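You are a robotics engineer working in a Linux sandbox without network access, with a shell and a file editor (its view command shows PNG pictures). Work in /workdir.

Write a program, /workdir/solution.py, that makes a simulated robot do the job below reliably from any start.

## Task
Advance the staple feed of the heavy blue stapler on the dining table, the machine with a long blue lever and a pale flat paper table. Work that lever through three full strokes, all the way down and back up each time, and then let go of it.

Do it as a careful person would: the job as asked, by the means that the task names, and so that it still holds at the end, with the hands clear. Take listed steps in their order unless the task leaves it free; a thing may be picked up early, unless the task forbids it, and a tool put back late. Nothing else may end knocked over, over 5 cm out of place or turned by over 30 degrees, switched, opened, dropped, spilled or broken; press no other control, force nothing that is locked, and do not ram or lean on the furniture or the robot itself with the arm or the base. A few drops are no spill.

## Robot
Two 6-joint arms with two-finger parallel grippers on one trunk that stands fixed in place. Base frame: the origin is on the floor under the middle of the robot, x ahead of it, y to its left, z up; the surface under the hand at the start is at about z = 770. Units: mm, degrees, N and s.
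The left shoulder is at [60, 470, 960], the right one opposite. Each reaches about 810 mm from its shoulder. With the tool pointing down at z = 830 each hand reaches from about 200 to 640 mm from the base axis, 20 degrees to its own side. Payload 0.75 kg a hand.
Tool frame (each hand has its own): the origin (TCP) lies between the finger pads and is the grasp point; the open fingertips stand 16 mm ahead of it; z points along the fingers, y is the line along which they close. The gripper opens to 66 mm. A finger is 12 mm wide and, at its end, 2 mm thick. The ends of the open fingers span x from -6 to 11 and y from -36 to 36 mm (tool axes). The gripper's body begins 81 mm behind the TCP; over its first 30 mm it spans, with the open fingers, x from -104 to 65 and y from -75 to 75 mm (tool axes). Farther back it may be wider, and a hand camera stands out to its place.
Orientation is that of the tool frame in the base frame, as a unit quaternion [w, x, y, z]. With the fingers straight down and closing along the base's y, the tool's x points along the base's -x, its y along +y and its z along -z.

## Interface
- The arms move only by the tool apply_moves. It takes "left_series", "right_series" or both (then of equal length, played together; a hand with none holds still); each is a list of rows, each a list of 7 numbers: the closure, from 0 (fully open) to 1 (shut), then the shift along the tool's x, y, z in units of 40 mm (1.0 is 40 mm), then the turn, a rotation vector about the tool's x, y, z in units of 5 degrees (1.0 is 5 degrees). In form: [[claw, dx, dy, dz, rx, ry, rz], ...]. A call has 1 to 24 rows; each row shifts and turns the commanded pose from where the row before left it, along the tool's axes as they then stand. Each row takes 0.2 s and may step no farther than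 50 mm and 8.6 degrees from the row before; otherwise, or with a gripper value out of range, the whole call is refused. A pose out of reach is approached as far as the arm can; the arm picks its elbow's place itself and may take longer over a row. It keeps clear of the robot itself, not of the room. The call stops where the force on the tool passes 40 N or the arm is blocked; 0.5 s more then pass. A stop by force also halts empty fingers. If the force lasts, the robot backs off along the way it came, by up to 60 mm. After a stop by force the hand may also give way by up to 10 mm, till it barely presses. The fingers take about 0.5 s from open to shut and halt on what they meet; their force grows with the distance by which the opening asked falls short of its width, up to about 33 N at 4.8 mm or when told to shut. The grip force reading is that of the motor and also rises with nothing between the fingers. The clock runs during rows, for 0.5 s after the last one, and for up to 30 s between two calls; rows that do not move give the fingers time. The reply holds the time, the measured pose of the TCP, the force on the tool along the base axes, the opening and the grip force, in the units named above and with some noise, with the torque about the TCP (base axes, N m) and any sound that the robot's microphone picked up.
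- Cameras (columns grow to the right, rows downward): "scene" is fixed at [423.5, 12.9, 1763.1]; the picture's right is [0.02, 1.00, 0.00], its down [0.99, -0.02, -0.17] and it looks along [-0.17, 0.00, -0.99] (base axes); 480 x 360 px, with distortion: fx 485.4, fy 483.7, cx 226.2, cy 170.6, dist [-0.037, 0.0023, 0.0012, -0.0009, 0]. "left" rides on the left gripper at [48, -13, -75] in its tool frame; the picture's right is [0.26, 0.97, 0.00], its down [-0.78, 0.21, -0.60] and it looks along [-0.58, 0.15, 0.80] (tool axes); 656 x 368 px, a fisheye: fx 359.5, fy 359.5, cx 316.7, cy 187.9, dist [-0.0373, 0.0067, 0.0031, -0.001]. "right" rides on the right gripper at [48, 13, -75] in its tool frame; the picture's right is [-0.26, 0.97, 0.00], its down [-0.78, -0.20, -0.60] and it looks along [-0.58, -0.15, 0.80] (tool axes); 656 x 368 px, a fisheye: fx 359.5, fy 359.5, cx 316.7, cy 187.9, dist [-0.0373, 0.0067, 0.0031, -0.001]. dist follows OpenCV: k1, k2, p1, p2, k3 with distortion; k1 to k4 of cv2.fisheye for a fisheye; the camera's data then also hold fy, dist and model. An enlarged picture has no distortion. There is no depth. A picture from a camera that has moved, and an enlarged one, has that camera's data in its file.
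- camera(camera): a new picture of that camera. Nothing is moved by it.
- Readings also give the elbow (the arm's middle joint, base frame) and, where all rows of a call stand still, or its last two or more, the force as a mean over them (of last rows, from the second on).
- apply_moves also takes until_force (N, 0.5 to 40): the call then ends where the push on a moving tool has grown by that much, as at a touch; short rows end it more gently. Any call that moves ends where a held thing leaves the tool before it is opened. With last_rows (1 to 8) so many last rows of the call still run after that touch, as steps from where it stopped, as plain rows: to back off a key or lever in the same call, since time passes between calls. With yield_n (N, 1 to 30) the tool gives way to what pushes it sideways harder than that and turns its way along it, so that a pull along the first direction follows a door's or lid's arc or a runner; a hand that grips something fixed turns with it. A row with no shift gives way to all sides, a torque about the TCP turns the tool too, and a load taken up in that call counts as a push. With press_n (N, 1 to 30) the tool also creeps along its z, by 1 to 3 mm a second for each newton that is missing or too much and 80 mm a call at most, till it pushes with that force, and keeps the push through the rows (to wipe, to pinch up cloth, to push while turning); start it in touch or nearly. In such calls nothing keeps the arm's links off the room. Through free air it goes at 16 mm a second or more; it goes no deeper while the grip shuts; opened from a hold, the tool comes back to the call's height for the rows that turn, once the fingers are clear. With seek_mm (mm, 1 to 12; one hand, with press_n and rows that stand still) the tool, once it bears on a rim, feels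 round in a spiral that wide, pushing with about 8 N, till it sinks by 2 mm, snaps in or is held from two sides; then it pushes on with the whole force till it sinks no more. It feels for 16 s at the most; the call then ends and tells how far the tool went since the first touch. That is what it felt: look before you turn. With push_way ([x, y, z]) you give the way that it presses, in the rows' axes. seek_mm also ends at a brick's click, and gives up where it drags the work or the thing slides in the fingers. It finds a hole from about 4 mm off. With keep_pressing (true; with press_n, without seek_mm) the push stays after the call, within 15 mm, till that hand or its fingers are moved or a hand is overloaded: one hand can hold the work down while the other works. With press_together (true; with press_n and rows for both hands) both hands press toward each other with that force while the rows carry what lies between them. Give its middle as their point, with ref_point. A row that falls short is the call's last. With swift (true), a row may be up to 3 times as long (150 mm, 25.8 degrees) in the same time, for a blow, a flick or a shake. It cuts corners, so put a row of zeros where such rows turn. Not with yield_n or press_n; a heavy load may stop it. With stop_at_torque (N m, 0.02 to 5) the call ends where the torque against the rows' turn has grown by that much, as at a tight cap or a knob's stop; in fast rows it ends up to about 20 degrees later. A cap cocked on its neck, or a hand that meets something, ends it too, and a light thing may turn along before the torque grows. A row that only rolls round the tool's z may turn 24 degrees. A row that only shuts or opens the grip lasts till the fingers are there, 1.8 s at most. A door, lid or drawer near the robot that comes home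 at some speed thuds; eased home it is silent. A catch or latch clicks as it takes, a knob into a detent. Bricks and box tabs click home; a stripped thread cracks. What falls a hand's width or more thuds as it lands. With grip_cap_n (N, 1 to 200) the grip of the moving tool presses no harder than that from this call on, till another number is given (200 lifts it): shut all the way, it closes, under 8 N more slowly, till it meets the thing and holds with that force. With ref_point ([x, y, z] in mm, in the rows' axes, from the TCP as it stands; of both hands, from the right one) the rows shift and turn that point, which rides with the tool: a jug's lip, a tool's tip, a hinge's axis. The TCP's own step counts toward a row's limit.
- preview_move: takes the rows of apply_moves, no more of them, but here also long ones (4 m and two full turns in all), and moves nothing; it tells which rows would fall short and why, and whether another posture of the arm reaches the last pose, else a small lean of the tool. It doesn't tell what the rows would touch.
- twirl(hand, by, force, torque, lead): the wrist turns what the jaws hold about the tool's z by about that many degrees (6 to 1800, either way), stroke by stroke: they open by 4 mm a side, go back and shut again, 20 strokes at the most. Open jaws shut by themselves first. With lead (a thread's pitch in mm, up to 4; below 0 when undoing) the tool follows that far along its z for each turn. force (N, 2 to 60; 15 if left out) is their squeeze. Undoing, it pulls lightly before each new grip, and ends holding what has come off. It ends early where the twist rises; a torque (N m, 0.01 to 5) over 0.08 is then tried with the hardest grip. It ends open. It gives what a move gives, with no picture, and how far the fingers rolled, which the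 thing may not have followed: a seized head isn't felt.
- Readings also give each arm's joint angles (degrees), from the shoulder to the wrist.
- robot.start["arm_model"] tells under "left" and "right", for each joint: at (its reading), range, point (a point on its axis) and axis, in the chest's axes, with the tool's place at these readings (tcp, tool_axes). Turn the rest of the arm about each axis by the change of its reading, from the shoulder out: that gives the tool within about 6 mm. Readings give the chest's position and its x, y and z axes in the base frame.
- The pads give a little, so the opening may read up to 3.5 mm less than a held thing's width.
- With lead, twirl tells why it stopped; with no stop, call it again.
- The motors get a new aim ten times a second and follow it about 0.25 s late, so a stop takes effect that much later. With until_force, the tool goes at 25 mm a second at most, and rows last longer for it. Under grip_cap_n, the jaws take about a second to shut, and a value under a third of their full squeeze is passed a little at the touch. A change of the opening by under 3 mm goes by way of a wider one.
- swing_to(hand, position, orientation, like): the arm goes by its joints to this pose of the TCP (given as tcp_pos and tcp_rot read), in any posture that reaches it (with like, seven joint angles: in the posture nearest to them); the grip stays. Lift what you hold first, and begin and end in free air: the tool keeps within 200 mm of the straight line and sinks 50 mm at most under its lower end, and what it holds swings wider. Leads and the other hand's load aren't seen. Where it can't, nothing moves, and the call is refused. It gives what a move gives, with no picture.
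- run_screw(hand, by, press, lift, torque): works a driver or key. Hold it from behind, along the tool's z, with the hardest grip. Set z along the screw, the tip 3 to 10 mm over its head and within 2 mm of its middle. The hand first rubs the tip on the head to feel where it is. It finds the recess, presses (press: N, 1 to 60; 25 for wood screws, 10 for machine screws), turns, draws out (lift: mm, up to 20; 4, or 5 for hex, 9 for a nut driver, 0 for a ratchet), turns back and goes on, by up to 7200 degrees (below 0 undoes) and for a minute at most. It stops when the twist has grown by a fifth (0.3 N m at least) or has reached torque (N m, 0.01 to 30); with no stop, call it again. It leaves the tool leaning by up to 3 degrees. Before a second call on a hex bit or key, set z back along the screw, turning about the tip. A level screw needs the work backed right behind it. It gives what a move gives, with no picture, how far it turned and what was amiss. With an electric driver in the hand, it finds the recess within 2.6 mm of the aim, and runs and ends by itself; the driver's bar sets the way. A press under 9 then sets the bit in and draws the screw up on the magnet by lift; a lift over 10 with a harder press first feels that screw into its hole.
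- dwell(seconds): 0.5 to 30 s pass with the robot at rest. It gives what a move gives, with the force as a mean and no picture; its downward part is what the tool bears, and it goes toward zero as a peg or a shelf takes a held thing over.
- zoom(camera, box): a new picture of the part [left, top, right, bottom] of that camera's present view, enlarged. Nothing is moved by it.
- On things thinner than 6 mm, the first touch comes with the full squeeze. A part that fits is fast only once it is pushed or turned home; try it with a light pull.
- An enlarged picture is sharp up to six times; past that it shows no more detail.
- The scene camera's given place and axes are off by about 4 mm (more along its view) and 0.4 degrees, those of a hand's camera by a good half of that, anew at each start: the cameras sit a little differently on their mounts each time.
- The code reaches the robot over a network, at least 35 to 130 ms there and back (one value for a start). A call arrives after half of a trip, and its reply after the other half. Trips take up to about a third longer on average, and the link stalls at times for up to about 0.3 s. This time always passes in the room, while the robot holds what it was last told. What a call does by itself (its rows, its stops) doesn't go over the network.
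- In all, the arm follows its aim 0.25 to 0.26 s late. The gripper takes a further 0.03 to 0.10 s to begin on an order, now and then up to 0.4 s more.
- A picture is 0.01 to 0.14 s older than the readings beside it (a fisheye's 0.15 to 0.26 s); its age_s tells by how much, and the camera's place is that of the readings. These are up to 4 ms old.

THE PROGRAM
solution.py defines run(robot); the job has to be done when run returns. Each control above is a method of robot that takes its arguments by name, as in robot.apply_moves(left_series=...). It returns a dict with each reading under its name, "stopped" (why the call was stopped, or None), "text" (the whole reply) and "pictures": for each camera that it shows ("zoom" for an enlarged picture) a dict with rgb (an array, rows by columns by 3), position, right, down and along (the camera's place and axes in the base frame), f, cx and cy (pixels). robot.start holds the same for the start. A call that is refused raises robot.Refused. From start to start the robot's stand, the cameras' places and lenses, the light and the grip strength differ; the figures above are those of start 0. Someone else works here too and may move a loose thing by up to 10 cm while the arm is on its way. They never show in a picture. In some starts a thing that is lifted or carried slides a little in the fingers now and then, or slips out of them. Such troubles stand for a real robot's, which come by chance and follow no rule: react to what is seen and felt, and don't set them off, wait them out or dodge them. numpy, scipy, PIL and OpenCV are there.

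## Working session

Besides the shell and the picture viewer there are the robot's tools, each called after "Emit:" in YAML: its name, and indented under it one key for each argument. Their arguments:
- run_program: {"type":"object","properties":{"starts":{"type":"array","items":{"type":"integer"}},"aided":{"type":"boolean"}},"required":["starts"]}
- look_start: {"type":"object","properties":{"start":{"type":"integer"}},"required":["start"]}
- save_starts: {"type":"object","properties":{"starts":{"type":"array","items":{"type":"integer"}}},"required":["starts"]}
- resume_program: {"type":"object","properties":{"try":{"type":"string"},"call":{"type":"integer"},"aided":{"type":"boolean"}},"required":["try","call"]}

Start 0 reads:
clock: 0.0
left_tcp_pos: [265.0, 118.7, 1133.2]
left_tcp_rot: [-0.002, 0.001, 1.0, 0.005]
left_ft_force: [0.2, -0.2, -0.3]
left_torque: [0.07, 0.0, 0.0]
left_width: 66.0
left_grip_force: 0.0
left_joint angles: [59.8, 12.7, 0.0, 59.1, 0.0, 108.9, 59.7]
left_elbow: [122.9, 362.8, 1239.9]
right_tcp_pos: [261.0, -126.5, 1133.3]
right_tcp_rot: [-0.004, 0.0, 1.0, -0.005]
right_ft_force: [-0.5, -0.2, 0.0]
right_torque: [0.05, 0.01, 0.03]
right_width: 66.0
right_grip_force: 0.1
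right_joint angles: [59.6, 10.7, 0.0, 61.9, 0.1, 108.1, 59.6]
right_elbow: [117.8, -371.0, 1244.0]
chest position: [0.0, -0.0, 960.2]
chest axes: [[1.0, -0.0004, 0.0], [0.0004, 1.0, 0.0], [0.0, 0.0, 1.0]]
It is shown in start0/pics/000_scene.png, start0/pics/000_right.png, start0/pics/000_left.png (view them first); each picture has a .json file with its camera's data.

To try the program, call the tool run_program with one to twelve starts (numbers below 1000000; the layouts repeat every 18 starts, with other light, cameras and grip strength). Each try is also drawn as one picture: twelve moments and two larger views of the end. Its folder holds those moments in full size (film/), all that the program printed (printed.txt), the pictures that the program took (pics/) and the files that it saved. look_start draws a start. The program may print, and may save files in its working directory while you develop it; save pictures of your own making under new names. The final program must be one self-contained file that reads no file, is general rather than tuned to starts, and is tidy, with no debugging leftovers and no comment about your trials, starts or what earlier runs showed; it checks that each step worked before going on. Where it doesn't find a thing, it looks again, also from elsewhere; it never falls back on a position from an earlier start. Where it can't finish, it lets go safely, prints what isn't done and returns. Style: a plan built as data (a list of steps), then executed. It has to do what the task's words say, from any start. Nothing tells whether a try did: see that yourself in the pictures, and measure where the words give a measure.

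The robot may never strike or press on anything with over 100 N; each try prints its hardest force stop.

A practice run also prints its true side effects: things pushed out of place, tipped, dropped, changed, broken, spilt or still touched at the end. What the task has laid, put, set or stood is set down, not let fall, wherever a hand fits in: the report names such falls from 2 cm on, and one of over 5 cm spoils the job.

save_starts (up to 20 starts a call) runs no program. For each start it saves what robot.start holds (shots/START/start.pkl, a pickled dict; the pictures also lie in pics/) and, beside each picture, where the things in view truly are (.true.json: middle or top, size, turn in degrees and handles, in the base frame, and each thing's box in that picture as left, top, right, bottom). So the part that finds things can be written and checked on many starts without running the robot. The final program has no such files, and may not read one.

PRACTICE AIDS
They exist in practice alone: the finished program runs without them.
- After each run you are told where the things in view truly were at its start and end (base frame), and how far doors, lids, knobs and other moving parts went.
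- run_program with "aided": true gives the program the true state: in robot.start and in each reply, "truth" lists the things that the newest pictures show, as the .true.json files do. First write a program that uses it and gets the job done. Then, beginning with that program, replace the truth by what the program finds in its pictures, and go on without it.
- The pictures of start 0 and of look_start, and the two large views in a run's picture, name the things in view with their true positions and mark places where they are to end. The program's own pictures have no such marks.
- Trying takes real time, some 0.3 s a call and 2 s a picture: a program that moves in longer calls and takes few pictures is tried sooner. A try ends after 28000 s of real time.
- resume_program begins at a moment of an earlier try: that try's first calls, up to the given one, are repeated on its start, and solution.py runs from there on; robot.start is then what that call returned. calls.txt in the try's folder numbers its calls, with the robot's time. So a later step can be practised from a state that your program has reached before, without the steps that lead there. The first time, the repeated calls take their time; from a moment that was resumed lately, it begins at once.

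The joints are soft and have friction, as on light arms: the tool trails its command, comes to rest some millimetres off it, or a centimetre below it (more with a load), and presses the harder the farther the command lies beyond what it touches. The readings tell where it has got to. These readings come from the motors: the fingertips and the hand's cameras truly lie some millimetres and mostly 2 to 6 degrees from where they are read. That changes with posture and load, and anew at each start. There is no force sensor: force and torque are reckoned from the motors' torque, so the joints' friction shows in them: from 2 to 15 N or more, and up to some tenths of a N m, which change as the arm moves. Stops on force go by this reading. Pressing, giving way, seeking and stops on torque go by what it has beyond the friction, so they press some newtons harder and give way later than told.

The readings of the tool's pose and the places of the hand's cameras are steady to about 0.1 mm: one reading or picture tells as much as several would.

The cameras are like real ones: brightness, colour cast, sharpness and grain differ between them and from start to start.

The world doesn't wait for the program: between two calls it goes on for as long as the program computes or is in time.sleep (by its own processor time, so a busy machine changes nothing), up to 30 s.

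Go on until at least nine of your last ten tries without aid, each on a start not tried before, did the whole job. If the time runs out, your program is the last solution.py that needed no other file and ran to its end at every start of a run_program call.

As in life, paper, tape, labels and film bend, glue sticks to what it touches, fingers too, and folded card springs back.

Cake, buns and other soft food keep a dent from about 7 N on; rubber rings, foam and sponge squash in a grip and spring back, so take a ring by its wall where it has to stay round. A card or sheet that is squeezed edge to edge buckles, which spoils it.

```bash
cd /workdir; ls -laR . | head -50; cat start0/pics/*.json; nproc; python3 -c "import cv2,scipy,numpy;print(cv2.__version__,scipy.__version__,numpy.__version__)"
```

```text
.:
total 16
drwxr-xr-x  4 agent agent 4096 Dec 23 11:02 .
drwxr-xr-x 22 root  root  4096 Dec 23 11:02 ..
drwxr-xr-x  2 agent agent 4096 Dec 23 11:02 pics
drwxr-xr-x  3 agent agent 4096 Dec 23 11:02 start0

./pics:
total 8
drwxr-xr-x 2 agent agent 4096 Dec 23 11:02 .
drwxr-xr-x 4 agent agent 4096 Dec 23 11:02 ..

./start0:
total 12
drwxr-xr-x 3 agent agent 4096 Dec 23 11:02 .
drwxr-xr-x 4 agent agent 4096 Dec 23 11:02 ..
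drwxr-xr-x 2 agent agent 4096 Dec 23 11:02 pics

./start0/pics:
total 908
drwxr-xr-x 2 agent agent   4096 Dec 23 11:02 .
drwxr-xr-x 3 agent agent   4096 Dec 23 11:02 ..
-rw-r--r-- 1 agent agent    271 Jan  1  1970 000_left.json
-rw-r--r-- 1 agent agent 311648 Jan  1  1970 000_left.png
-rw-r--r-- 1 agent agent    275 Jan  1  1970 000_right.json
-rw-r--r-- 1 agent agent 354392 Jan  1  1970 000_right.png
-rw-r--r-- 1 agent agent    270 Jan  1  1970 000_scene.json
-rw-r--r-- 1 agent agent 237557 Jan  1  1970 000_scene.png
{"position": [217.0, 105.5, 1207.5], "right": [-0.2537, 0.9673, 0.0121], "down": [0.779, 0.1968, 0.5954], "along": [0.5735, 0.1605, -0.8034], "f": 359.5, "cx": 316.7, "cy": 187.9, "fy": 359.5, "dist": [-0.0373, 0.0067, 0.0031, -0.001], "model": "fisheye", "age_s": 0.245}{"position": [214.4, -112.9, 1209.1], "right": [0.2565, 0.9664, -0.0116], "down": [0.7792, -0.1997, 0.5941], "along": [0.5719, -0.1614, -0.8044], "f": 359.5, "cx": 316.7, "cy": 187.9, "fy": 359.5, "dist": [-0.0373, 0.0067, 0.0031, -0.001], "model": "fisheye", "age_s": 0.211}{"position": [423.5, 12.9, 1763.1], "right": [0.0206, 0.9998, 0.0], "down": [0.9852, -0.0203, -0.1701], "along": [-0.17, 0.0035, -0.9854], "f": 485.4, "cx": 226.2, "cy": 170.6, "fy": 483.7, "dist": [-0.037, 0.0023, 0.0012, -0.0009, 0], "model": "radial", "age_s": 0.041}2
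4.12.0 1.16.1 2.3.5
```

View /workdir/start0/pics/000_scene.png

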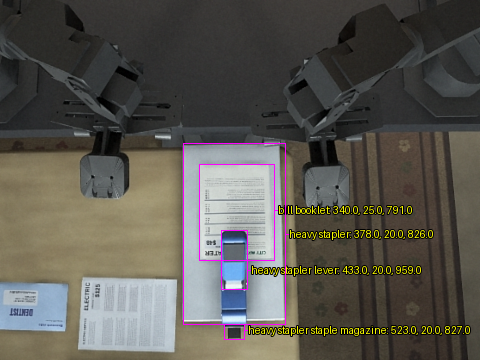

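View /workdir/start0/pics/000_right.png

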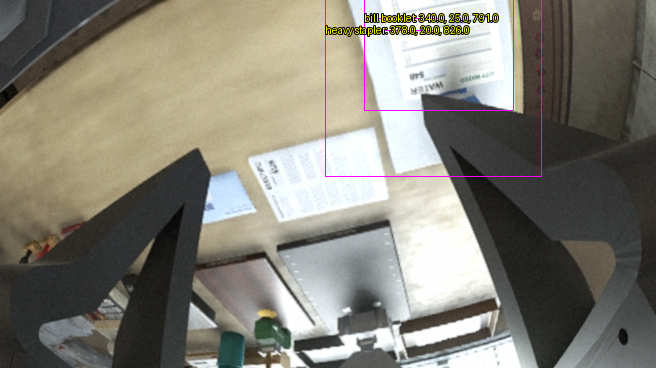

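View /workdir/start0/pics/000_left.png

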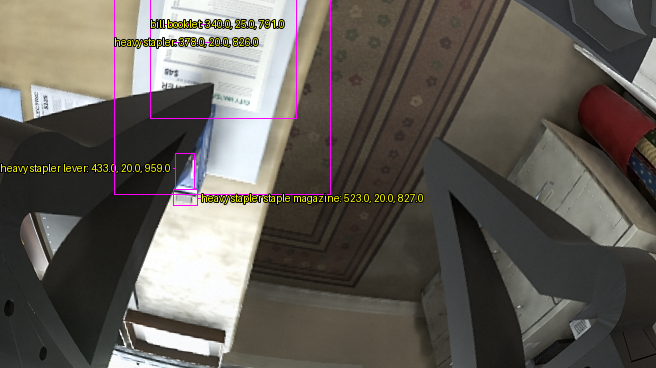

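Emit:
save_starts:
  starts: [0,1,2,3,4,5,6,7,8,9,10,11,12,13,14,15,16,17]

```text
shots/0: start.pkl, pics/000_scene.true.json, pics/000_right.true.json, pics/000_left.true.json
shots/1: start.pkl, pics/000_scene.true.json, pics/000_right.true.json, pics/000_left.true.json
shots/2: start.pkl, pics/000_scene.true.json, pics/000_right.true.json, pics/000_left.true.json
shots/3: start.pkl, pics/000_scene.true.json, pics/000_right.true.json, pics/000_left.true.json
shots/4: start.pkl, pics/000_scene.true.json, pics/000_right.true.json, pics/000_left.true.json
shots/5: start.pkl, pics/000_scene.true.json, pics/000_right.true.json, pics/000_left.true.json
shots/6: start.pkl, pics/000_scene.true.json, pics/000_right.true.json, pics/000_left.true.json
shots/7: start.pkl, pics/000_scene.true.json, pics/000_right.true.json, pics/000_left.true.json
shots/8: start.pkl, pics/000_scene.true.json, pics/000_right.true.json, pics/000_left.true.json
shots/9: start.pkl, pics/000_scene.true.json, pics/000_right.true.json, pics/000_left.true.json
shots/10: start.pkl, pics/000_scene.true.json, pics/000_right.true.json, pics/000_left.true.json
shots/11: start.pkl, pics/000_scene.true.json, pics/000_right.true.json, pics/000_left.true.json
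shots/12: start.pkl, pics/000_scene.true.json, pics/000_right.true.json, pics/000_left.true.json
shots/13: start.pkl, pics/000_scene.true.json, pics/000_right.true.json, pics/000_left.true.json
shots/14: start.pkl, pics/000_scene.true.json, pics/000_right.true.json, pics/000_left.true.json
shots/15: start.pkl, pics/000_scene.true.json, pics/000_right.true.json, pics/000_left.true.json
shots/16: start.pkl, pics/000_scene.true.json, pics/000_right.true.json, pics/000_left.true.json
shots/17: start.pkl, pics/000_scene.true.json, pics/000_right.true.json, pics/000_left.true.json
```

```bash
cd /workdir; ls shots/0 shots/0/pics; cat shots/0/pics/000_scene.true.json; echo; python3 -c "
import pickle
s=pickle.load(open('shots/0/start.pkl','rb'))
for k,v in s.items():
    if k=='pictures':
        for c,p in v.items(): print(c,{a:(b.shape if a=='rgb' else b) for a,b in p.items()})
    else: print(k,v)
"
python3 -c "
import pickle,numpy as np,cv2
ims=[pickle.load(open(f'shots/{i}/start.pkl','rb'))['pictures']['scene']['rgb'].copy() for i in range(18)]
print([i.shape for i in ims])
for i,m in enumerate(ims): cv2.putText(m,str(i),(5,25),0,0.8,(255,255,0),2)
for k in range(2):
    g=np.vstack([np.hstack(ims[k*9+r*3:k*9+r*3+3]) for r in range(3)])
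    cv2.imwrite(f'pics/m{k}.png',g[...,::-1])
"
```

```text
shots/0:
pics
start.pkl

shots/0/pics:
000_left.json
000_left.png
000_left.true.json
000_right.json
000_right.png
000_right.true.json
000_scene.json
000_scene.png
000_scene.true.json
{"time_s": 0.0, "things": [{"name": "heavy stapler lever", "centre": [433.0, 20.0, 959.0], "handles": [[406.0, 20.0, 1003.0]], "moves": "turns", "axis": [0.0, -1.0, 0.0], "pivot": [476.0, 20.0, 871.0], "now": -0.0, "shut_open": [0.0, 50.0], "box": [221, 230, 247, 289]}, {"name": "bill booklet", "centre": [340.0, 25.0, 791.0], "size": [140.0, 190.0, 3.0], "yaw": -90.0, "tilt": 0, "foot_top_z": [790.0, 793.0], "box": [199, 164, 274, 260]}, {"name": "heavy stapler", "centre": [378.0, 20.0, 826.0], "size": [200.0, 355.0, 112.0], "yaw": -90.0, "tilt": 0, "foot_top_z": [770.0, 882.0], "box": [183, 143, 285, 324]}, {"name": "heavy stapler staple magazine", "centre": [523.0, 20.0, 827.0], "handles": [[572.0, 20.0, 829.0]], "moves": "slides", "axis": [1.0, 0.0, 0.0], "now": 0.0, "shut_open": [0.0, 85.0], "box": [224, 324, 244, 339]}]}
stopped None
text clock: 0.0
left_tcp_pos: [265.0, 118.7, 1133.2]
left_tcp_rot: [-0.002, 0.001, 1.0, 0.005]
left_ft_force: [0.2, -0.2, -0.3]
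left_torque: [0.07, 0.0, 0.0]
left_width: 66.0
left_grip_force: 0.0
left_joint angles: [59.8, 12.7, 0.0, 59.1, 0.0, 108.9, 59.7]
left_elbow: [122.9, 362.8, 1239.9]
right_tcp_pos: [261.0, -126.5, 1133.3]
right_tcp_rot: [-0.004, 0.0, 1.0, -0.005]
right_ft_force: [-0.5, -0.2, 0.0]
right_torque: [0.05, 0.01, 0.03]
right_width: 66.0
right_grip_force: 0.1
right_joint angles: [59.6, 10.7, 0.0, 61.9, 0.1, 108.1, 59.6]
right_elbow: [117.8, -371.0, 1244.0]
chest position: [0.0, -0.0, 960.2]
chest axes: [[1.0, -0.0004, 0.0], [0.0004, 1.0, 0.0], [0.0, 0.0, 1.0]]
clock 0.0
left_tcp_pos [265.0, 118.7, 1133.2]
left_tcp_rot [-0.002, 0.001, 1.0, 0.005]
left_ft_force [0.2, -0.2, -0.3]
left_torque [0.07, 0.0, 0.0]
left_width 66.0
left_grip_force 0.0
left_joint angles [59.8, 12.7, 0.0, 59.1, 0.0, 108.9, 59.7]
left_elbow [122.9, 362.8, 1239.9]
right_tcp_pos [261.0, -126.5, 1133.3]
right_tcp_rot [-0.004, 0.0, 1.0, -0.005]
right_ft_force [-0.5, -0.2, 0.0]
right_torque [0.05, 0.01, 0.03]
right_width 66.0
right_grip_force 0.1
right_joint angles [59.6, 10.7, 0.0, 61.9, 0.1, 108.1, 59.6]
right_elbow [117.8, -371.0, 1244.0]
chest position [0.0, -0.0, 960.2]
chest axes [[1.0, -0.0004, 0.0], [0.0004, 1.0, 0.0], [0.0, 0.0, 1.0]]
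scene {'position': array([ 423.5,   12.9, 1763.1]), 'right': array([0.0206, 0.9998, 0.    ]), 'down': array([ 0.9852, -0.0203, -0.1701]), 'along': array([-0.17  ,  0.0035, -0.9854]), 'f': 485.4, 'cx': 226.2, 'cy': 170.6, 'fy': 483.7, 'dist': array([-0.037 ,  0.0023,  0.0012, -0.0009,  0.    ]), 'model': 'radial', 'age_s': 0.041, 'rgb': (360, 480, 3)}
right {'position': array([ 214.4, -112.9, 1209.1]), 'right': array([ 0.2565,  0.9664, -0.0116]), 'down': array([ 0.7792, -0.1997,  0.5941]), 'along': array([ 0.5719, -0.1614, -0.8044]), 'f': 359.5, 'cx': 316.7, 'cy': 187.9, 'fy': 359.5, 'dist': array([-0.0373,  0.0067,  0.0031, -0.001 ]), 'model': 'fisheye', 'age_s': 0.211, 'rgb': (368, 656, 3)}
left {'position': array([ 217. ,  105.5, 1207.5]), 'right': array([-0.2537,  0.9673,  0.0121]), 'down': array([0.779 , 0.1968, 0.5954]), 'along': array([ 0.5735,  0.1605, -0.8034]), 'f': 359.5, 'cx': 316.7, 'cy': 187.9, 'fy': 359.5, 'dist': array([-0.0373,  0.0067,  0.0031, -0.001 ]), 'model': 'fisheye', 'age_s': 0.245, 'rgb': (368, 656, 3)}
arm_model {'left': {'at': [59.75, 12.72, 0.0, 59.13, 0.0, 108.89, 59.65], 'range': [[-175.0, 175.0], [-104.0, 70.0], [0.0, 0.0], [2.0, 178.0], [-175.0, 175.0], [-105.0, 126.0], [-175.0, 175.0]], 'point': [[60.0, 470.0, -48.0], [60.0, 470.0, 0.0], [60.0, 470.0, 0.0], [122.5, 362.8, 279.5], [218.3, 198.6, 341.8], [266.1, 116.5, 373.0], [265.5, 117.7, 268.2]], 'axis': [[0.0, 0.0, -1.0], [0.8639, 0.5037, 0.0], [0.0, 0.0, 0.0], [0.8639, 0.5037, 0.0], [-0.4787, 0.8209, -0.3115], [0.8638, 0.5038, 0.0001], [0.0065, -0.0112, 0.9999]], 'slides': [False, False, False, False, False, False, False], 'tcp': [264.9, 118.7, 173.3], 'tool_axes': [[-1.0, 0.0009, 0.0057], [0.001, 0.9999, 0.0112], [-0.0057, 0.0112, -0.9999]]}, 'right': {'at': [59.65, 10.75, 0.0, 61.91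, 0.08, 108.06, 59.56], 'range': [[-175.0, 175.0], [-104.0, 70.0], [0.0, 0.0], [2.0, 178.0], [-175.0, 175.0], [-105.0, 126.0], [-175.0, 175.0]], 'point': [[60.0, -470.0, -48.1], [60.0, -470.0, 0.0], [60.0, -470.0, 0.0], [117.8, -371.2, 283.6], [214.3, -206.5, 343.2], [262.6, -124.1, 373.0], [261.8, -125.2, 268.3]], 'axis': [[0.0, 0.0, 1.0], [-0.8629, 0.5054, 0.0], [0.0, 0.0, 0.0], [-0.8629, 0.5054, 0.0], [0.4824, 0.8237, 0.298], [-0.8631, 0.505, 0.0014], [-0.0076, -0.0102, -0.9999]], 'slides': [False, False, False, False, False, False, False], 'tcp': [261.1, -126.2, 173.3], 'tool_axes': [[-1.0, -0.0012, 0.0068], [-0.0012, 0.9999, -0.0102], [-0.0068, -0.0102, -0.9999]]}}
[(360, 480, 3), (360, 480, 3), (360, 480, 3), (360, 480, 3), (360, 480, 3), (360, 480, 3), (360, 480, 3), (360, 480, 3), (360, 480, 3), (360, 480, 3), (360, 480, 3), (360, 480, 3), (360, 480, 3), (360, 480, 3), (360, 480, 3), (360, 480, 3), (360, 480, 3), (360, 480, 3)]
```

View /workdir/pics/m0.png

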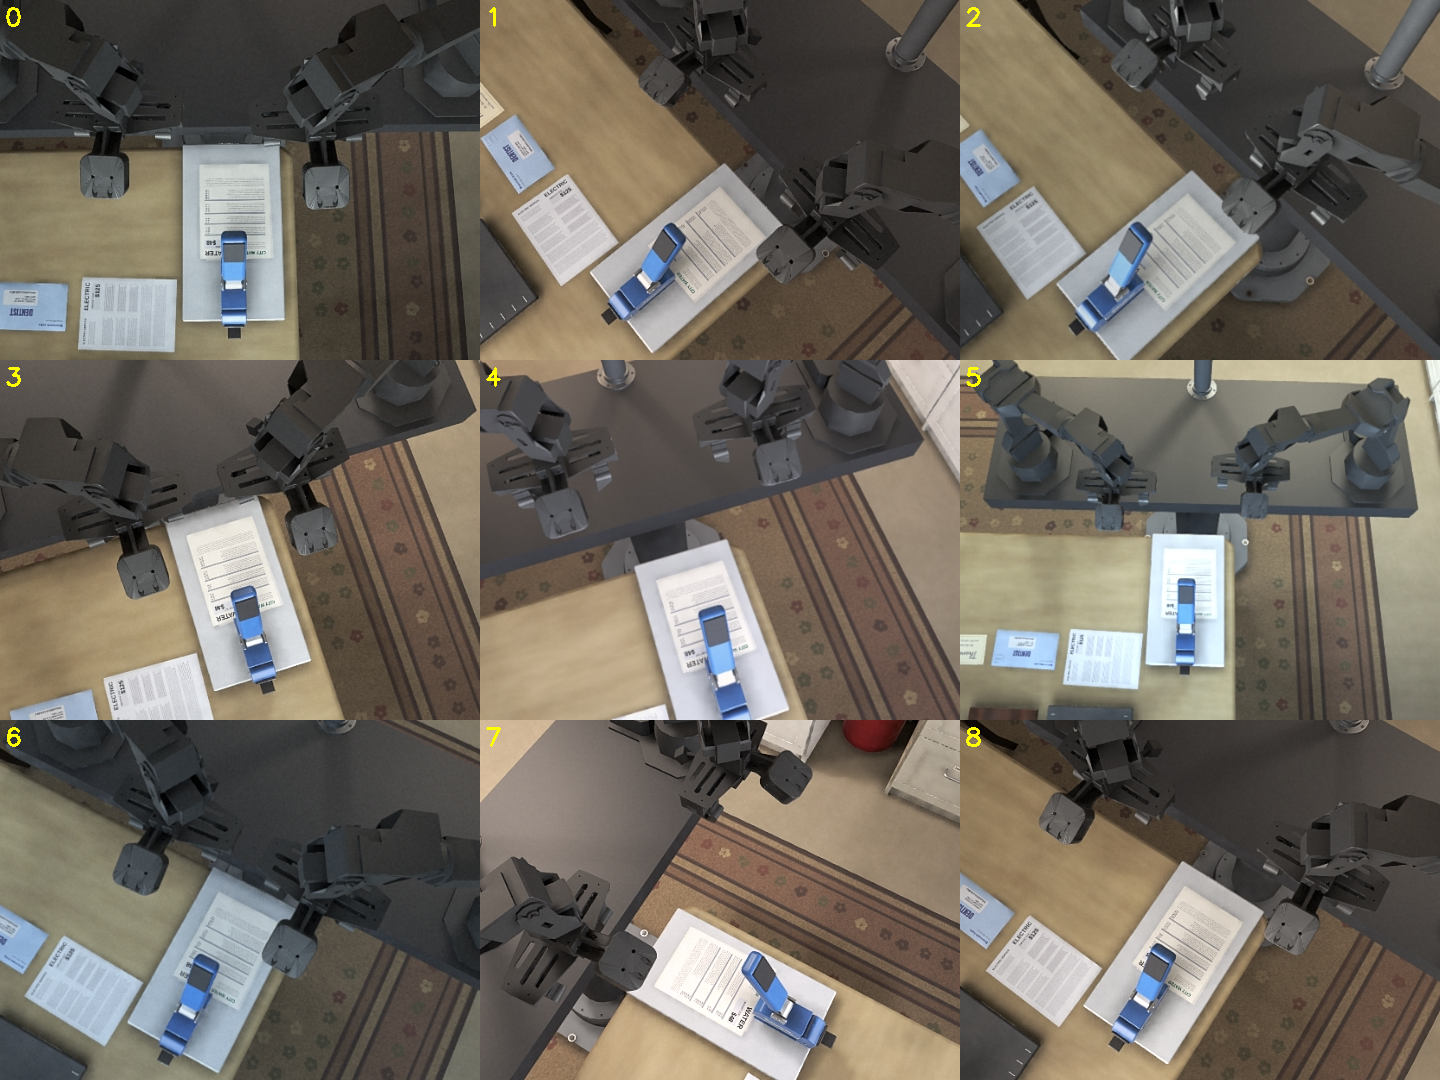

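View /workdir/pics/m1.png

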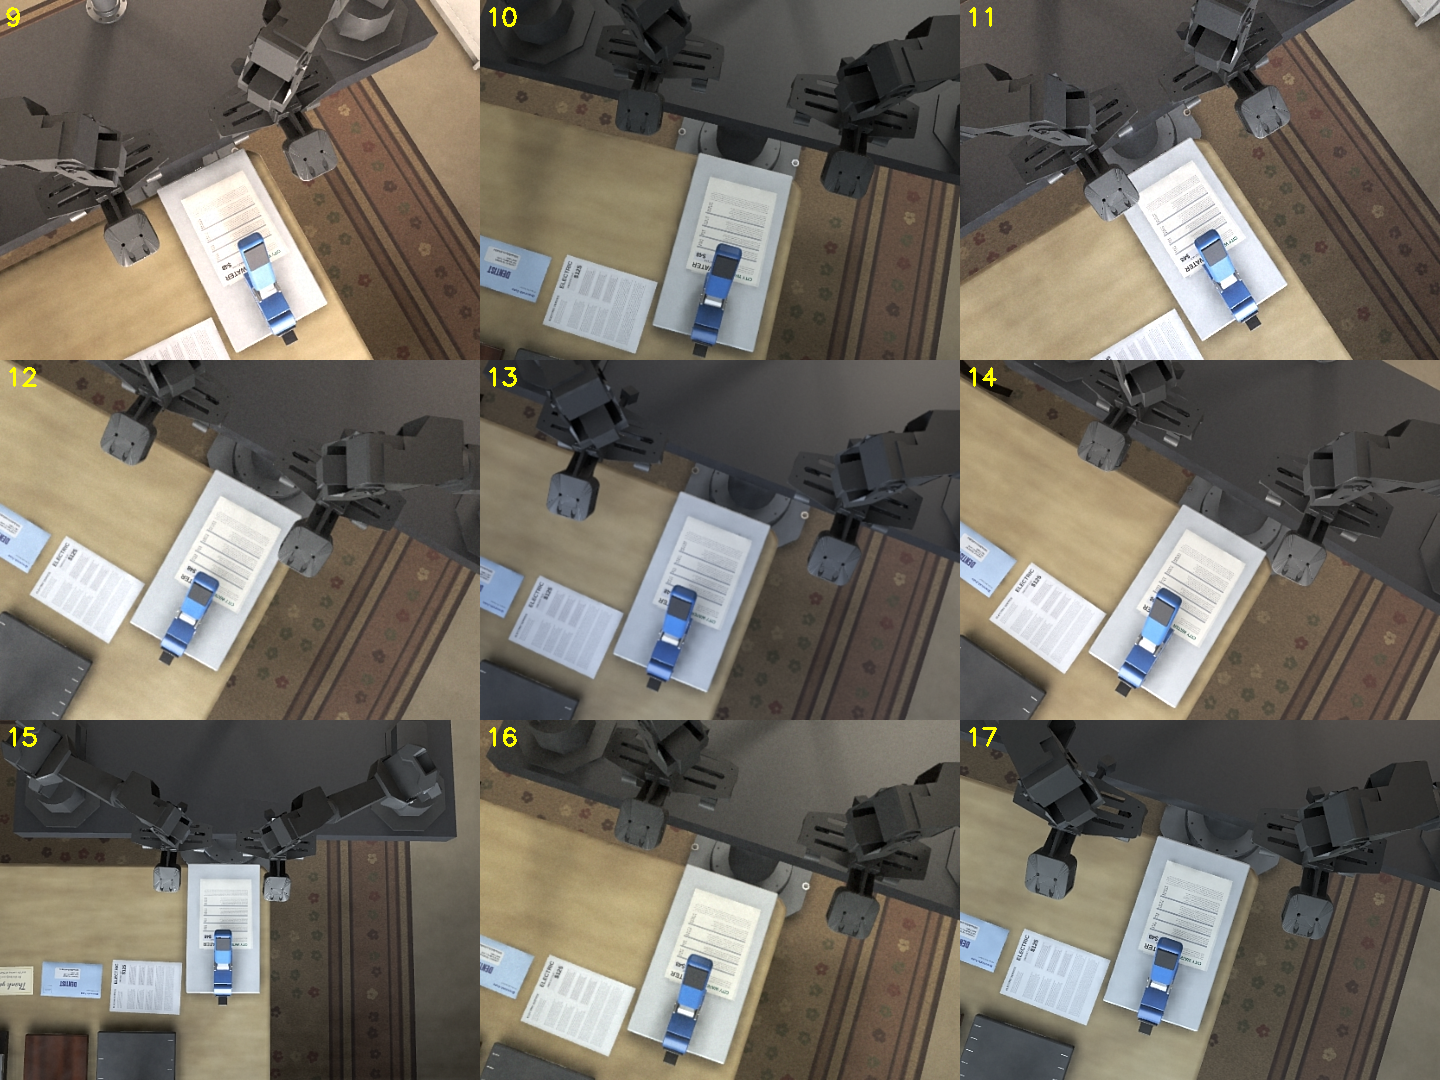

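```bash
cd /workdir; python3 -c "
import pickle,json,numpy as np
for i in range(18):
    s=pickle.load(open(f'shots/{i}/start.pkl','rb'))
    t={a['name']:a for a in json.load(open(f'shots/{i}/pics/000_scene.true.json'))['things']}
    l=t['heavy stapler lever'];b=t['heavy stapler'];k=t.get('bill booklet')
    c=s['pictures']['scene']
    print(i,l['pivot'],l['axis'],l['handles'],l['centre'],l['now'],l['shut_open'],'|',b['centre'],b['size'],b['yaw'],'|',k['centre'],k['yaw'])
    print('     ',c['position'],c['along'],c['f'],s['left_tcp_pos'],s['right_tcp_pos'],s['chest position'],len(t))
"
```

```text
0 [476.0, 20.0, 871.0] [0.0, -1.0, 0.0] [[406.0, 20.0, 1003.0]] [433.0, 20.0, 959.0] -0.0 [0.0, 50.0] | [378.0, 20.0, 826.0] [200.0, 355.0, 112.0] -90.0 | [340.0, 25.0, 791.0] -90.0
      [ 423.5   12.9 1763.1] [-0.17    0.0035 -0.9854] 485.4 [265.0, 118.7, 1133.2] [261.0, -126.5, 1133.3] [0.0, -0.0, 960.2] 4
1 [526.0, 20.0, 871.0] [0.0, -1.0, 0.0] [[456.0, 20.0, 1003.0]] [483.0, 20.0, 959.0] -0.0 [0.0, 50.0] | [428.0, 20.0, 826.0] [200.0, 355.0, 112.0] -90.0 | [390.0, 25.0, 791.0] -90.0
      [ 517.   167.3 1741.5] [-0.2202 -0.2579 -0.9407] 485.4 [312.7, 167.2, 1133.3] [276.3, -89.1, 1133.1] [0.2, -0.2, 960.1] 4
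2 [526.0, -30.0, 871.0] [0.0, -1.0, 0.0] [[456.0, -30.0, 1003.0]] [483.0, -30.0, 959.0] -0.0 [0.0, 50.0] | [427.0, -30.0, 826.0] [200.0, 355.0, 112.0] -90.0 | [390.0, -25.0, 791.0] -90.0
      [ 540.7  169.9 1719.8] [-0.2783 -0.303  -0.9114] 485.4 [277.7, 84.9, 1132.8] [260.0, -127.7, 1133.7] [-0.1, -0.1, 960.0] 4
3 [476.0, 20.0, 871.0] [0.0, -1.0, 0.0] [[406.0, 20.0, 1003.0]] [433.0, 20.0, 959.0] -0.0 [0.0, 50.0] | [378.0, 20.0, 826.0] [200.0, 355.0, 112.0] -90.0 | [340.0, 25.0, 791.0] -90.0
      [ 423.3  -12.2 1762.7] [-0.1696  0.0524 -0.9841] 485.4 [272.3, 99.3, 1133.2] [272.7, -98.4, 1132.8] [0.2, -0.0, 960.0] 4
4 [526.0, 20.0, 871.0] [0.0, -1.0, 0.0] [[456.0, 20.0, 1003.0]] [483.0, 20.0, 959.0] -0.0 [0.0, 50.0] | [428.0, 20.0, 826.0] [200.0, 355.0, 112.0] -90.0 | [390.0, 25.0, 791.0] -90.0
      [ 622.1  -44.7 1719. ] [-0.3908  0.1254 -0.9119] 485.4 [261.2, 126.1, 1133.2] [263.3, -122.0, 1132.8] [0.0, -0.0, 960.0] 4
5 [526.0, -30.0, 871.0] [0.0, -1.0, 0.0] [[456.0, -30.0, 1003.0]] [483.0, -30.0, 959.0] -0.0 [0.0, 50.0] | [427.0, -30.0, 826.0] [200.0, 355.0, 112.0] -90.0 | [390.0, -25.0, 791.0] -90.0
      [ 722.   -27.  2057.8] [-0.357  -0.0117 -0.934 ] 485.4 [277.4, 86.5, 1132.8] [310.8, -170.3, 1133.8] [-0.2, -0.1, 960.0] 4
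6 [476.0, 20.0, 871.0] [0.0, -1.0, 0.0] [[406.0, 20.0, 1003.0]] [433.0, 20.0, 959.0] -0.0 [0.0, 50.0] | [378.0, 20.0, 826.0] [200.0, 355.0, 112.0] -90.0 | [340.0, 25.0, 791.0] -90.0
      [ 453.5   76.4 1754.1] [-0.2161 -0.1144 -0.9696] 485.4 [269.9, 107.3, 1132.4] [277.7, -84.7, 1133.0] [0.1, -0.1, 960.1] 4
7 [526.0, 20.0, 871.0] [0.0, -1.0, 0.0] [[456.0, 20.0, 1003.0]] [483.0, 20.0, 959.0] -0.0 [0.0, 50.0] | [428.0, 20.0, 826.0] [200.0, 355.0, 112.0] -90.0 | [390.0, 25.0, 791.0] -90.0
      [ 484.7 -192.9 1719.6] [-0.2043  0.3603 -0.9102] 485.4 [305.3, 180.5, 1133.5] [266.1, -114.6, 1133.7] [0.0, 0.1, 960.0] 4
8 [526.0, -30.0, 871.0] [0.0, -1.0, 0.0] [[456.0, -30.0, 1003.0]] [483.0, -30.0, 959.0] -0.0 [0.0, 50.0] | [427.0, -30.0, 826.0] [200.0, 355.0, 112.0] -90.0 | [390.0, -25.0, 791.0] -90.0
      [ 494.3   47.3 1752.5] [-0.1986 -0.13   -0.9714] 485.4 [276.2, 88.8, 1132.7] [306.5, -177.2, 1133.9] [-0.1, -0.1, 960.0] 4
9 [476.0, 20.0, 871.0] [0.0, -1.0, 0.0] [[406.0, 20.0, 1003.0]] [433.0, 20.0, 959.0] -0.0 [0.0, 50.0] | [378.0, 20.0, 826.0] [200.0, 355.0, 112.0] -90.0 | [340.0, 25.0, 791.0] -90.0
      [ 459.6  -47.3 1755.7] [-0.2239  0.1135 -0.968 ] 485.4 [271.3, 103.3, 1133.4] [267.0, -112.9, 1133.2] [0.0, 0.3, 960.0] 4
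10 [526.0, 20.0, 871.0] [0.0, -1.0, 0.0] [[456.0, 20.0, 1003.0]] [483.0, 20.0, 959.0] -0.0 [0.0, 50.0] | [428.0, 20.0, 826.0] [200.0, 355.0, 112.0] -90.0 | [390.0, 25.0, 791.0] -90.0
      [ 503.6   -5.5 1758.7] [-0.2163 -0.0555 -0.9748] 485.4 [267.1, 113.9, 1133.0] [260.0, -128.2, 1133.2] [-0.1, 0.1, 960.0] 4
11 [526.0, -30.0, 871.0] [0.0, -1.0, 0.0] [[456.0, -30.0, 1003.0]] [483.0, -30.0, 959.0] -0.0 [0.0, 50.0] | [428.0, -30.0, 826.0] [200.0, 355.0, 112.0] -90.0 | [390.0, -25.0, 791.0] -90.0
      [ 463.6  -73.  1761.6] [-0.1516  0.097  -0.9837] 485.4 [277.2, 86.4, 1133.1] [270.8, -104.1, 1132.6] [-0.1, -0.0, 959.8] 4
12 [526.0, 20.0, 871.0] [0.0, -1.0, 0.0] [[456.0, 20.0, 1003.0]] [483.0, 20.0, 959.0] -0.0 [0.0, 50.0] | [428.0, 20.0, 826.0] [200.0, 355.0, 112.0] -90.0 | [390.0, 25.0, 791.0] -90.0
      [ 419.2   35.4 1769.2] [-0.0702 -0.0392 -0.9968] 485.4 [272.1, 101.2, 1133.2] [260.2, -128.5, 1133.2] [0.0, -0.0, 959.7] 4
13 [526.0, -30.0, 871.0] [0.0, -1.0, 0.0] [[456.0, -30.0, 1003.0]] [483.0, -30.0, 959.0] -0.0 [0.0, 50.0] | [428.0, -30.0, 826.0] [200.0, 355.0, 112.0] -90.0 | [390.0, -25.0, 791.0] -90.0
      [ 466.     9.  1762.2] [-0.1565 -0.0622 -0.9857] 485.4 [266.1, 115.4, 1133.3] [306.9, -176.5, 1133.6] [0.0, 0.1, 960.0] 4
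14 [526.0, 20.0, 871.0] [0.0, -1.0, 0.0] [[456.0, 20.0, 1003.0]] [483.0, 20.0, 959.0] -0.0 [0.0, 50.0] | [428.0, 20.0, 826.0] [200.0, 355.0, 112.0] -90.0 | [390.0, 25.0, 791.0] -90.0
      [ 497.1   82.8 1753.9] [-0.209  -0.1282 -0.9695] 485.4 [263.3, 122.6, 1133.5] [265.6, -116.6, 1133.7] [-0.0, 0.0, 960.1] 4
15 [526.0, -30.0, 871.0] [0.0, -1.0, 0.0] [[456.0, -30.0, 1003.0]] [483.0, -30.0, 959.0] -0.0 [0.0, 50.0] | [427.0, -30.0, 826.0] [200.0, 355.0, 112.0] -90.0 | [390.0, -25.0, 791.0] -90.0
      [ 473.7  -22.  2114.8] [-0.1077 -0.001  -0.9942] 485.4 [282.3, 68.8, 1132.0] [262.4, -124.0, 1134.0] [-0.0, 0.2, 960.0] 4
16 [526.0, -30.0, 871.0] [0.0, -1.0, 0.0] [[456.0, -30.0, 1003.0]] [483.0, -30.0, 959.0] -0.0 [0.0, 50.0] | [428.0, -30.0, 826.0] [200.0, 355.0, 112.0] -90.0 | [390.0, -25.0, 791.0] -90.0
      [ 494.3   -9.1 1760.1] [-0.2013 -0.0693 -0.9771] 485.4 [268.2, 111.4, 1132.4] [260.0, -128.4, 1163.5] [-0.2, -0.0, 959.9] 3
17 [526.0, -30.0, 871.0] [0.0, -1.0, 0.0] [[456.0, -30.0, 1003.0]] [483.0, -30.0, 959.0] -0.0 [0.0, 50.0] | [427.0, -30.0, 826.0] [200.0, 355.0, 112.0] -90.0 | [390.0, -25.0, 791.0] -90.0
      [ 421.1  -10.5 1767.7] [-0.0738 -0.0245 -0.997 ] 485.4 [273.2, 98.6, 1132.9] [312.4, -167.7, 1133.8] [0.1, -0.0, 960.0] 4
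```

Emit:
look_start:
  start: 7

```text
clock: 0.0
left_tcp_pos: [305.3, 180.5, 1133.5]
left_tcp_rot: [-0.003, 0.001, 1.0, 0.004]
left_ft_force: [-0.1, -0.6, 0.6]
left_torque: [0.04, 0.08, -0.03]
left_width: 66.0
left_grip_force: 0.0
left_joint angles: [49.7, 6.4, 0.0, 67.8, 0.0, 106.5, 49.6]
left_elbow: [120.1, 399.1, 1251.0]
right_tcp_pos: [266.1, -114.6, 1133.7]
right_tcp_rot: [-0.003, 0.0, 1.0, -0.004]
right_ft_force: [0.3, 1.0, -0.7]
right_torque: [-0.05, 0.04, 0.02]
right_width: 66.0
right_grip_force: 0.0
right_joint angles: [59.9, 13.7, 0.0, 57.7, 0.0, 109.2, 59.8]
right_elbow: [124.0, -359.0, 1237.0]
chest position: [0.0, 0.1, 960.0]
chest axes: [[1.0, -0.0004, 0.0], [0.0004, 1.0, 0.0], [0.0, 0.0, 1.0]]
pictures: runs/002_start7/pics/000_scene.png, runs/002_start7/pics/000_right.png, runs/002_start7/pics/000_left.png
```

```bash
cd /workdir; python3 -c "
import pickle,numpy as np,cv2
out=[]
for i,(x,y) in {7:(290,280),2:(150,280),1:(170,275)}.items():
    m=pickle.load(open(f'shots/{i}/start.pkl','rb'))['pictures']['scene']['rgb']
    out.append(cv2.resize(m[y-70:y+70,x-60:x+60],None,fx=4,fy=4,interpolation=cv2.INTER_CUBIC))
cv2.imwrite('pics/c.png',np.hstack(out)[...,::-1])
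"
```

```text
(no output)
```

View /workdir/pics/c.png

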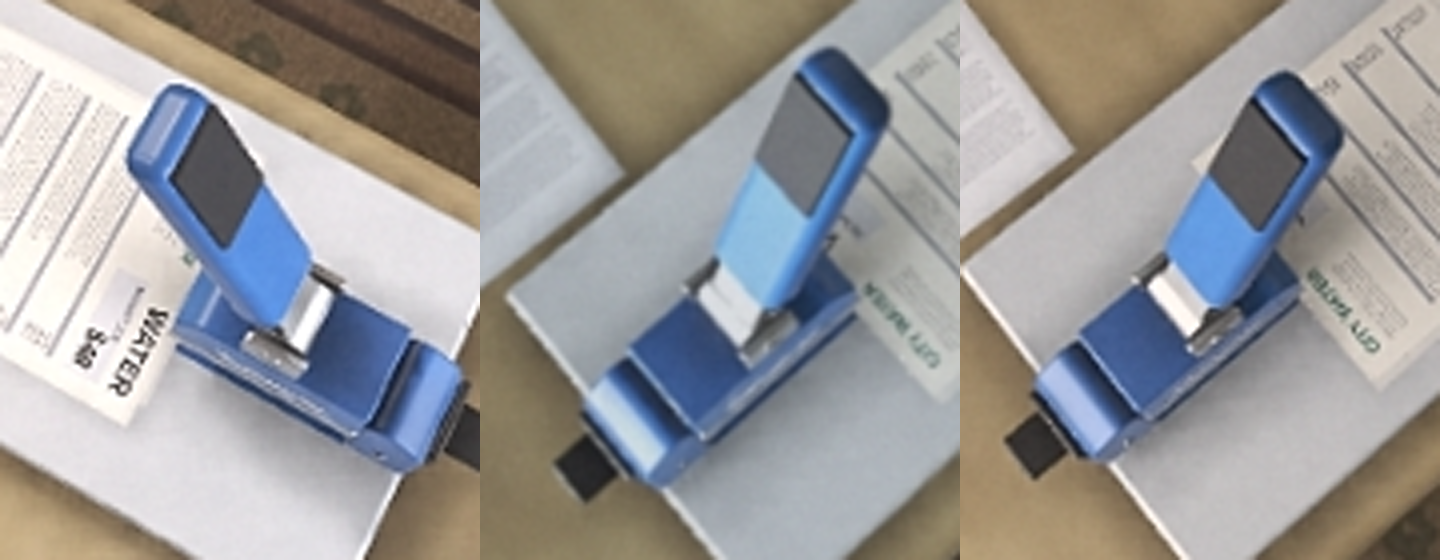

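```bash
cd /workdir; mkdir -p dev; cat > dev/lib.py <<'EOF'
import numpy as np, cv2, pickle
from scipy.spatial.transform import Rotation as Rot
np.set_printoptions(precision=1, suppress=True, linewidth=200)
def q2R(q): return Rot.from_quat([q[1],q[2],q[3],q[0]]).as_matrix()
def R2q(R):
    q=Rot.from_matrix(R).as_quat(); return [float(q[3]),float(q[0]),float(q[1]),float(q[2])]
def rot(ax,deg): return Rot.from_rotvec(np.array(ax,float)*np.radians(deg)).as_matrix()
DOWN=np.diag([-1.,1,-1])
class Arm:
    def __init__(s,robot,side):
        s.robot=robot;s.side=side;s.read(robot.start);s.cp=s.p.copy();s.cR=s.R.copy();s.claw=0
    def read(s,r):
        s.r=r;s.p=np.array(r[s.side+'_tcp_pos']);s.R=q2R(r[s.side+'_tcp_rot']);s.f=np.array(r[s.side+'_ft_force'])
    def rows(s,poses):
        out=[]
        for p,R in poses:
            d=s.cR.T@(p-s.cp)/40; w=np.degrees(Rot.from_matrix(s.cR.T@R).as_rotvec())/5
            out.append([float(s.claw),*map(float,d),*map(float,w)]); s.cp=np.array(p,float);s.cR=R
        return out
    def path(s,poses,tag='',**k):
        for i in range(0,len(poses),24):
            r=s.robot.apply_moves(**{s.side+'_series':s.rows(poses[i:i+24])},**k); s.read(r)
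            s.log(tag)
            if r['stopped']: break
        return r
    def log(s,tag=''):
        r=s.r
        lv=[t['now'] for t in r.get('truth',[]) if isinstance(t,dict) and 'lever' in t['name']]
        print(tag,s.side,'t',r['clock'],'cmd',s.cp,'err',s.p-s.cp,'rerr',np.degrees(Rot.from_matrix(s.R@s.cR.T).as_rotvec()),'f',s.f,'w',r[s.side+'_width'],r['stopped'],lv,list(r['pictures']))
    def go(s,p,R=None,step=30,rstep=7,tag='',**k):
        p=np.array(p,float);R=s.cR if R is None else R
        w=Rot.from_matrix(s.cR.T@R).as_rotvec()
        n=max(1,int(np.ceil(max(np.linalg.norm(p-s.cp)/step,np.degrees(np.linalg.norm(w))/rstep))))
        return s.path([(s.cp+(p-s.cp)*i/n,s.cR@Rot.from_rotvec(w*i/n).as_matrix()) for i in range(1,n+1)],tag=tag,**k)
EOF
cat > dev/e1.py <<'EOF'
def run(robot):
    print(robot.start['truth'])
    z=robot.zoom(camera='scene',box=[230,215,390,335]); print(z['text'], {k:(v if k!='rgb' else v.shape) for k,v in z['pictures']['zoom'].items()})
    a=Arm(robot,'right')
    r=a.go([300,-200,1130]); print(r['text']); print(r.keys())
    R=rot([0,0,1],90)@DOWN
    a.go([480,-200,1100],R)
    robot.camera(camera='right')
    a.go([480,-160,960],rot([1,0,0],45)@R)
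    r=robot.camera(camera='right'); print(r['text'])
    a.go([480,-160,900],rot([1,0,0],60)@R)
    robot.camera(camera='right')
    for i in range(3): a.go(a.cp)
    a.go([400,-200,1100],R)
    b=Arm(robot,'left')
    b.go([280,20,1100])
    robot.camera(camera='left')
    b.claw=1
    b.go([300,20,1000])
    robot.camera(camera='left')
    robot.camera(camera='right')
EOF
cat dev/lib.py dev/e1.py > solution.py
```

```text
(no output)
```

Emit:
run_program:
  starts: [7]
  aided: true

```text
start 7: the program ran to its end; ended at 16 s after 17 calls; force stops 0; side effects: none; picture: runs/003_start7/film.png
truly, at the start (base frame, mm): heavy stapler lever middle [483.0, 20.0, 959.0], turned to -0.0 degrees (shut 0.0, open 50.0); bill booklet middle [390.0, 25.0, 791.0], turned -90.0 degrees; heavy stapler middle [428.0, 20.0, 826.0], turned -90.0 degrees; heavy stapler staple magazine middle [573.0, 20.0, 827.0], slid to 0.0 (shut 0.0, open 85.0)
truly, at the end (base frame, mm): heavy stapler lever middle [483.0, 20.0, 959.0], turned to -0.0 degrees (shut 0.0, open 50.0); bill booklet middle [390.0, 25.0, 791.0], turned -90.0 degrees; heavy stapler middle [428.0, 20.0, 826.0], turned -90.0 degrees; heavy stapler staple magazine middle [573.0, 20.0, 827.0], slid to 0.0 (shut 0.0, open 85.0); bill booklet middle [592.0, -190.0, 771.0], turned 178.0 degrees; small envelope middle [575.0, -395.0, 772.0], turned -92.0 degrees
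truly, parts that move: heavy stapler lever turns from 0 (shut) to 50 (open) degrees: -0 at the start, -0 to -0 on the way, -0 at the end; heavy stapler staple magazine slides from 0 (shut) to 85 (open) mm: 0 at the start, 0 to 0 on the way, 0 at the end
: array([ 0.4, -0.8, -0.4]), 'along': array([-0.2,  0.4, -0.9]), 'f': 1430.2, 'cx': -9.2, 'cy': -131.5, 'age_s': 0.033, 'rgb': (358, 480, 3)}
 right t 1.5 cmd [ 300. -200. 1130.] err [ 1.8  4.  -3.8] rerr [-0.6  0.8 -0. ] f [11.2 14.4  9.9] w 66.0 None [-0.0] []
clock: 1.5
left_tcp_pos: [305.0, 180.5, 1133.6]
left_tcp_rot: [-0.004, 0.001, 1.0, 0.003]
left_ft_force: [-2.4, 1.9, -3.2]
left_torque: [-0.14, -0.21, 0.08]
left_width: 66.0
left_grip_force: 0.1
left_joint angles: [49.7, 6.4, 0.0, 67.8, 0.1, 106.5, 49.6]
left_elbow: [120.1, 399.1, 1251.0]
right_tcp_pos: [301.8, -196.0, 1126.2]
right_tcp_rot: [-0.01, 0.0, 1.0, -0.009]
right_ft_force: [11.2, 14.4, 9.9]
right_torque: [-0.28, 0.31, -0.01]
right_width: 66.0
right_grip_force: 0.1
right_joint angles: [48.5, 3.8, 0.0, 72.6, 0.1, 105.2, 48.5]
right_elbow: [112.8, -409.9, 1255.0]
right joints allow a turn about the tool's z of: [120.0, -220.0]
chest position: [0.0, 0.1, 960.0]
chest axes: [[1.0, 0.0, 0.0], [0.0, 1.0, 0.0], [0.0, 0.0, 1.0]]
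dict_keys(['stopped', 'text', 'clock', 'left_tcp_pos', 'left_tcp_rot', 'left_ft_force', 'left_torque', 'left_width', 'left_grip_force', 'left_joint angles', 'left_elbow', 'right_tcp_pos', 'right_tcp_rot', 'right_ft_force', 'right_torque', 'right_width', 'right_grip_force', 'right_joint angles', 'right_elbow', "right joints allow a turn about the tool's z of", 'chest position', 'chest axes', 'truth', 'pictures'])
 right t 4.6 cmd [ 480. -200. 1100.] err [-1.5 -0.7  2.7] rerr [ 0.2  0.1 -0.3] f [-17.3 -10.7 -11.1] w 66.0 None [-0.0] []
 right t 6.7 cmd [ 480. -160.  960.] err [-1.1 -1.2 -2. ] rerr [-0.2  0.2  0.6] f [8.6 3.9 2.6] w 66.0 None [-0.0] []
taken
 right t 7.9 cmd [ 480. -160.  900.] err [1.5 0.7 6.6] rerr [ 0.3 -0.8  0.2] f [2.8 2.6 4.3] w 66.0 None [-0.0] []
 right t 8.8 cmd [ 480. -160.  900.] err [1.5 0.6 5.6] rerr [ 0.5 -0.6  0. ] f [2.  2.  4.6] w 66.0 None [-0.0] []
 right t 9.5 cmd [ 480. -160.  900.] err [1.4 0.5 5.3] rerr [ 0.3 -0.6  0.1] f [1.8 1.7 4.1] w 66.0 None [-0.0] []
 right t 10.3 cmd [ 480. -160.  900.] err [1.2 0.5 5.1] rerr [ 0.4 -0.5  0.1] f [1.1 1.6 4.3] w 66.0 None [-0.0] []
 right t 12.7 cmd [ 400. -200. 1100.] err [ 1.8 -2.1  4.3] rerr [ 0.8  0.2 -0.1] f [-15.9 -12.6 -11.5] w 66.0 None [-0.0] []
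 left t 14.6 cmd [ 280.   20. 1100.] err [ 1.   3.9 -0.6] rerr [ 0.2  0.  -0.1] f [-7.2 16.8 -8.3] w 66.0 None [-0.0] []
 left t 16.1 cmd [ 300.   20. 1000.] err [ -1.5  -0.6 -14.5] rerr [ 1.5  0.7 -0. ] f [ 15.2 -28.4   5.7] w 0.0 None [-0.0] []
```

```bash
cd /workdir/runs/003_start7; ls . pics film; cat calls.txt | cut -c1-200; head -c 2500 printed.txt
```

```text
.:
calls.txt
film
film.png
pics
printed.txt
solution.py

film:
00_0s.png
01_0s.png
02_7s.png
03_7s.png
04_7s.png
05_7s.png
06_13s.png
07_13s.png
08_13s.png
09_13s.png
10_16s.png
11_16s.png

pics:
000_left.json
000_left.png
000_right.json
000_right.png
000_scene.json
000_scene.png
001_zoom.json
001_zoom.png
004_right.json
004_right.png
007_right.json
007_right.png
009_right.json
009_right.png
016_left.json
016_left.png
018_left.json
018_left.png
019_right.json
019_right.png
1 0.1 s zoom
2 1.5 s apply_moves
3 4.6 s apply_moves
4 4.7 s camera
5 6.7 s apply_moves
6 6.7 s camera
7 7.9 s apply_moves
8 8.0 s camera
9 8.8 s apply_moves
10 9.5 s apply_moves
11 10.3 s apply_moves
12 12.7 s apply_moves
13 14.6 s apply_moves
14 14.7 s camera
15 16.1 s apply_moves
16 16.1 s camera
17 16.2 s camera
[{'name': 'heavy stapler lever', 'centre': [483.0, 20.0, 959.0], 'handles': [[456.0, 20.0, 1003.0]], 'moves': 'turns', 'axis': [0.0, -1.0, 0.0], 'pivot': [526.0, 20.0, 871.0], 'now': -0.0, 'shut_open': [0.0, 50.0]}, {'name': 'bill booklet', 'centre': [390.0, 25.0, 791.0], 'size': [140.0, 190.0, 3.0], 'yaw': -90.0, 'tilt': 0, 'foot_top_z': [790.0, 793.0]}, {'name': 'heavy stapler', 'centre': [428.0, 20.0, 826.0], 'size': [200.0, 355.0, 112.0], 'yaw': -90.0, 'tilt': 0, 'foot_top_z': [770.0, 882.0]}, {'name': 'heavy stapler staple magazine', 'centre': [573.0, 20.0, 827.0], 'handles': [[622.0, 20.0, 829.0]], 'moves': 'slides', 'axis':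 [1.0, 0.0, 0.0], 'now': 0.0, 'shut_open': [0.0, 85.0]}]
2.95 times; it has an f, cx and cy of its own {'position': array([ 484.7, -192.9, 1719.6]), 'right': array([0.9, 0.5, 0. ]), 'down': array([ 0.4, -0.8, -0.4]), 'along': array([-0.2,  0.4, -0.9]), 'f': 1430.2, 'cx': -9.2, 'cy': -131.5, 'age_s': 0.033, 'rgb': (358, 480, 3)}
 right t 1.5 cmd [ 300. -200. 1130.] err [ 1.8  4.  -3.8] rerr [-0.6  0.8 -0. ] f [11.2 14.4  9.9] w 66.0 None [-0.0] []
clock: 1.5
left_tcp_pos: [305.0, 180.5, 1133.6]
left_tcp_rot: [-0.004, 0.001, 1.0, 0.003]
left_ft_force: [-2.4, 1.9, -3.2]
left_torque: [-0.14, -0.21, 0.08]
left_width: 66.0
left_grip_force: 0.1
left_joint angles: [49.7, 6.4, 0.0, 67.8, 0.1, 106.5, 49.6]
left_elbow: [120.1, 399.1, 1251.0]
right_tcp_pos: [301.8, -196.0, 1126.2]
right_tcp_rot: [-0.01, 0.0, 1.0, -0.009]
right_ft_force: [11.2, 14.4, 9.9]
right_torque: [-0.28, 0.31, -0.01]
right_width: 66.0
right_grip_force: 0.1
right_joint angles: [48.5, 3.8, 0.0, 72.6, 0.1, 105.2, 48.5]
right_elbow: [112.8, -409.9, 1255.0]
right joints allow a turn about the tool's z of: [120.0, -220.0]
chest position: [0.0, 0.1, 960.0]
chest axes: [[1.0, 0.0, 0.0], [0.0, 1.0, 0.0], [0.0, 0.0, 1.0]]
dict_keys(['stopped', 'text', 'clock', 'left_tcp_pos', 'left_tcp_rot', 'left_ft_force', 'left_torque', 'left_width', 'left_grip_force', 'left_joint angles', 'left_elbow', 'right_tcp_pos', 'right_tcp_rot', 'right_ft_force', 'right_torque', 'right_width', 'right_grip_force', 'right_joint angles', 'right_elbow', "right joints allow a turn about the tool's z of", 'chest position', 'chest axes', 'truth', 'pictures'])
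 right t 4.6 cmd [ 480. -200. 1100.] err [-1.5 -0.7  2.7] rerr [ 0.2  0.1 -0.3] f [-17.3 -10.7 -11.1] w 66.0 None [-0.0] []
 right t 6.7 cmd [ 480. -160.  960.] err [-1.1 -1.2 -2. ] rerr [-0.2  0.2  0.6] f [8.6 3.9 2.6] w 66.0 None [-0.0] []
taken
 right 
```

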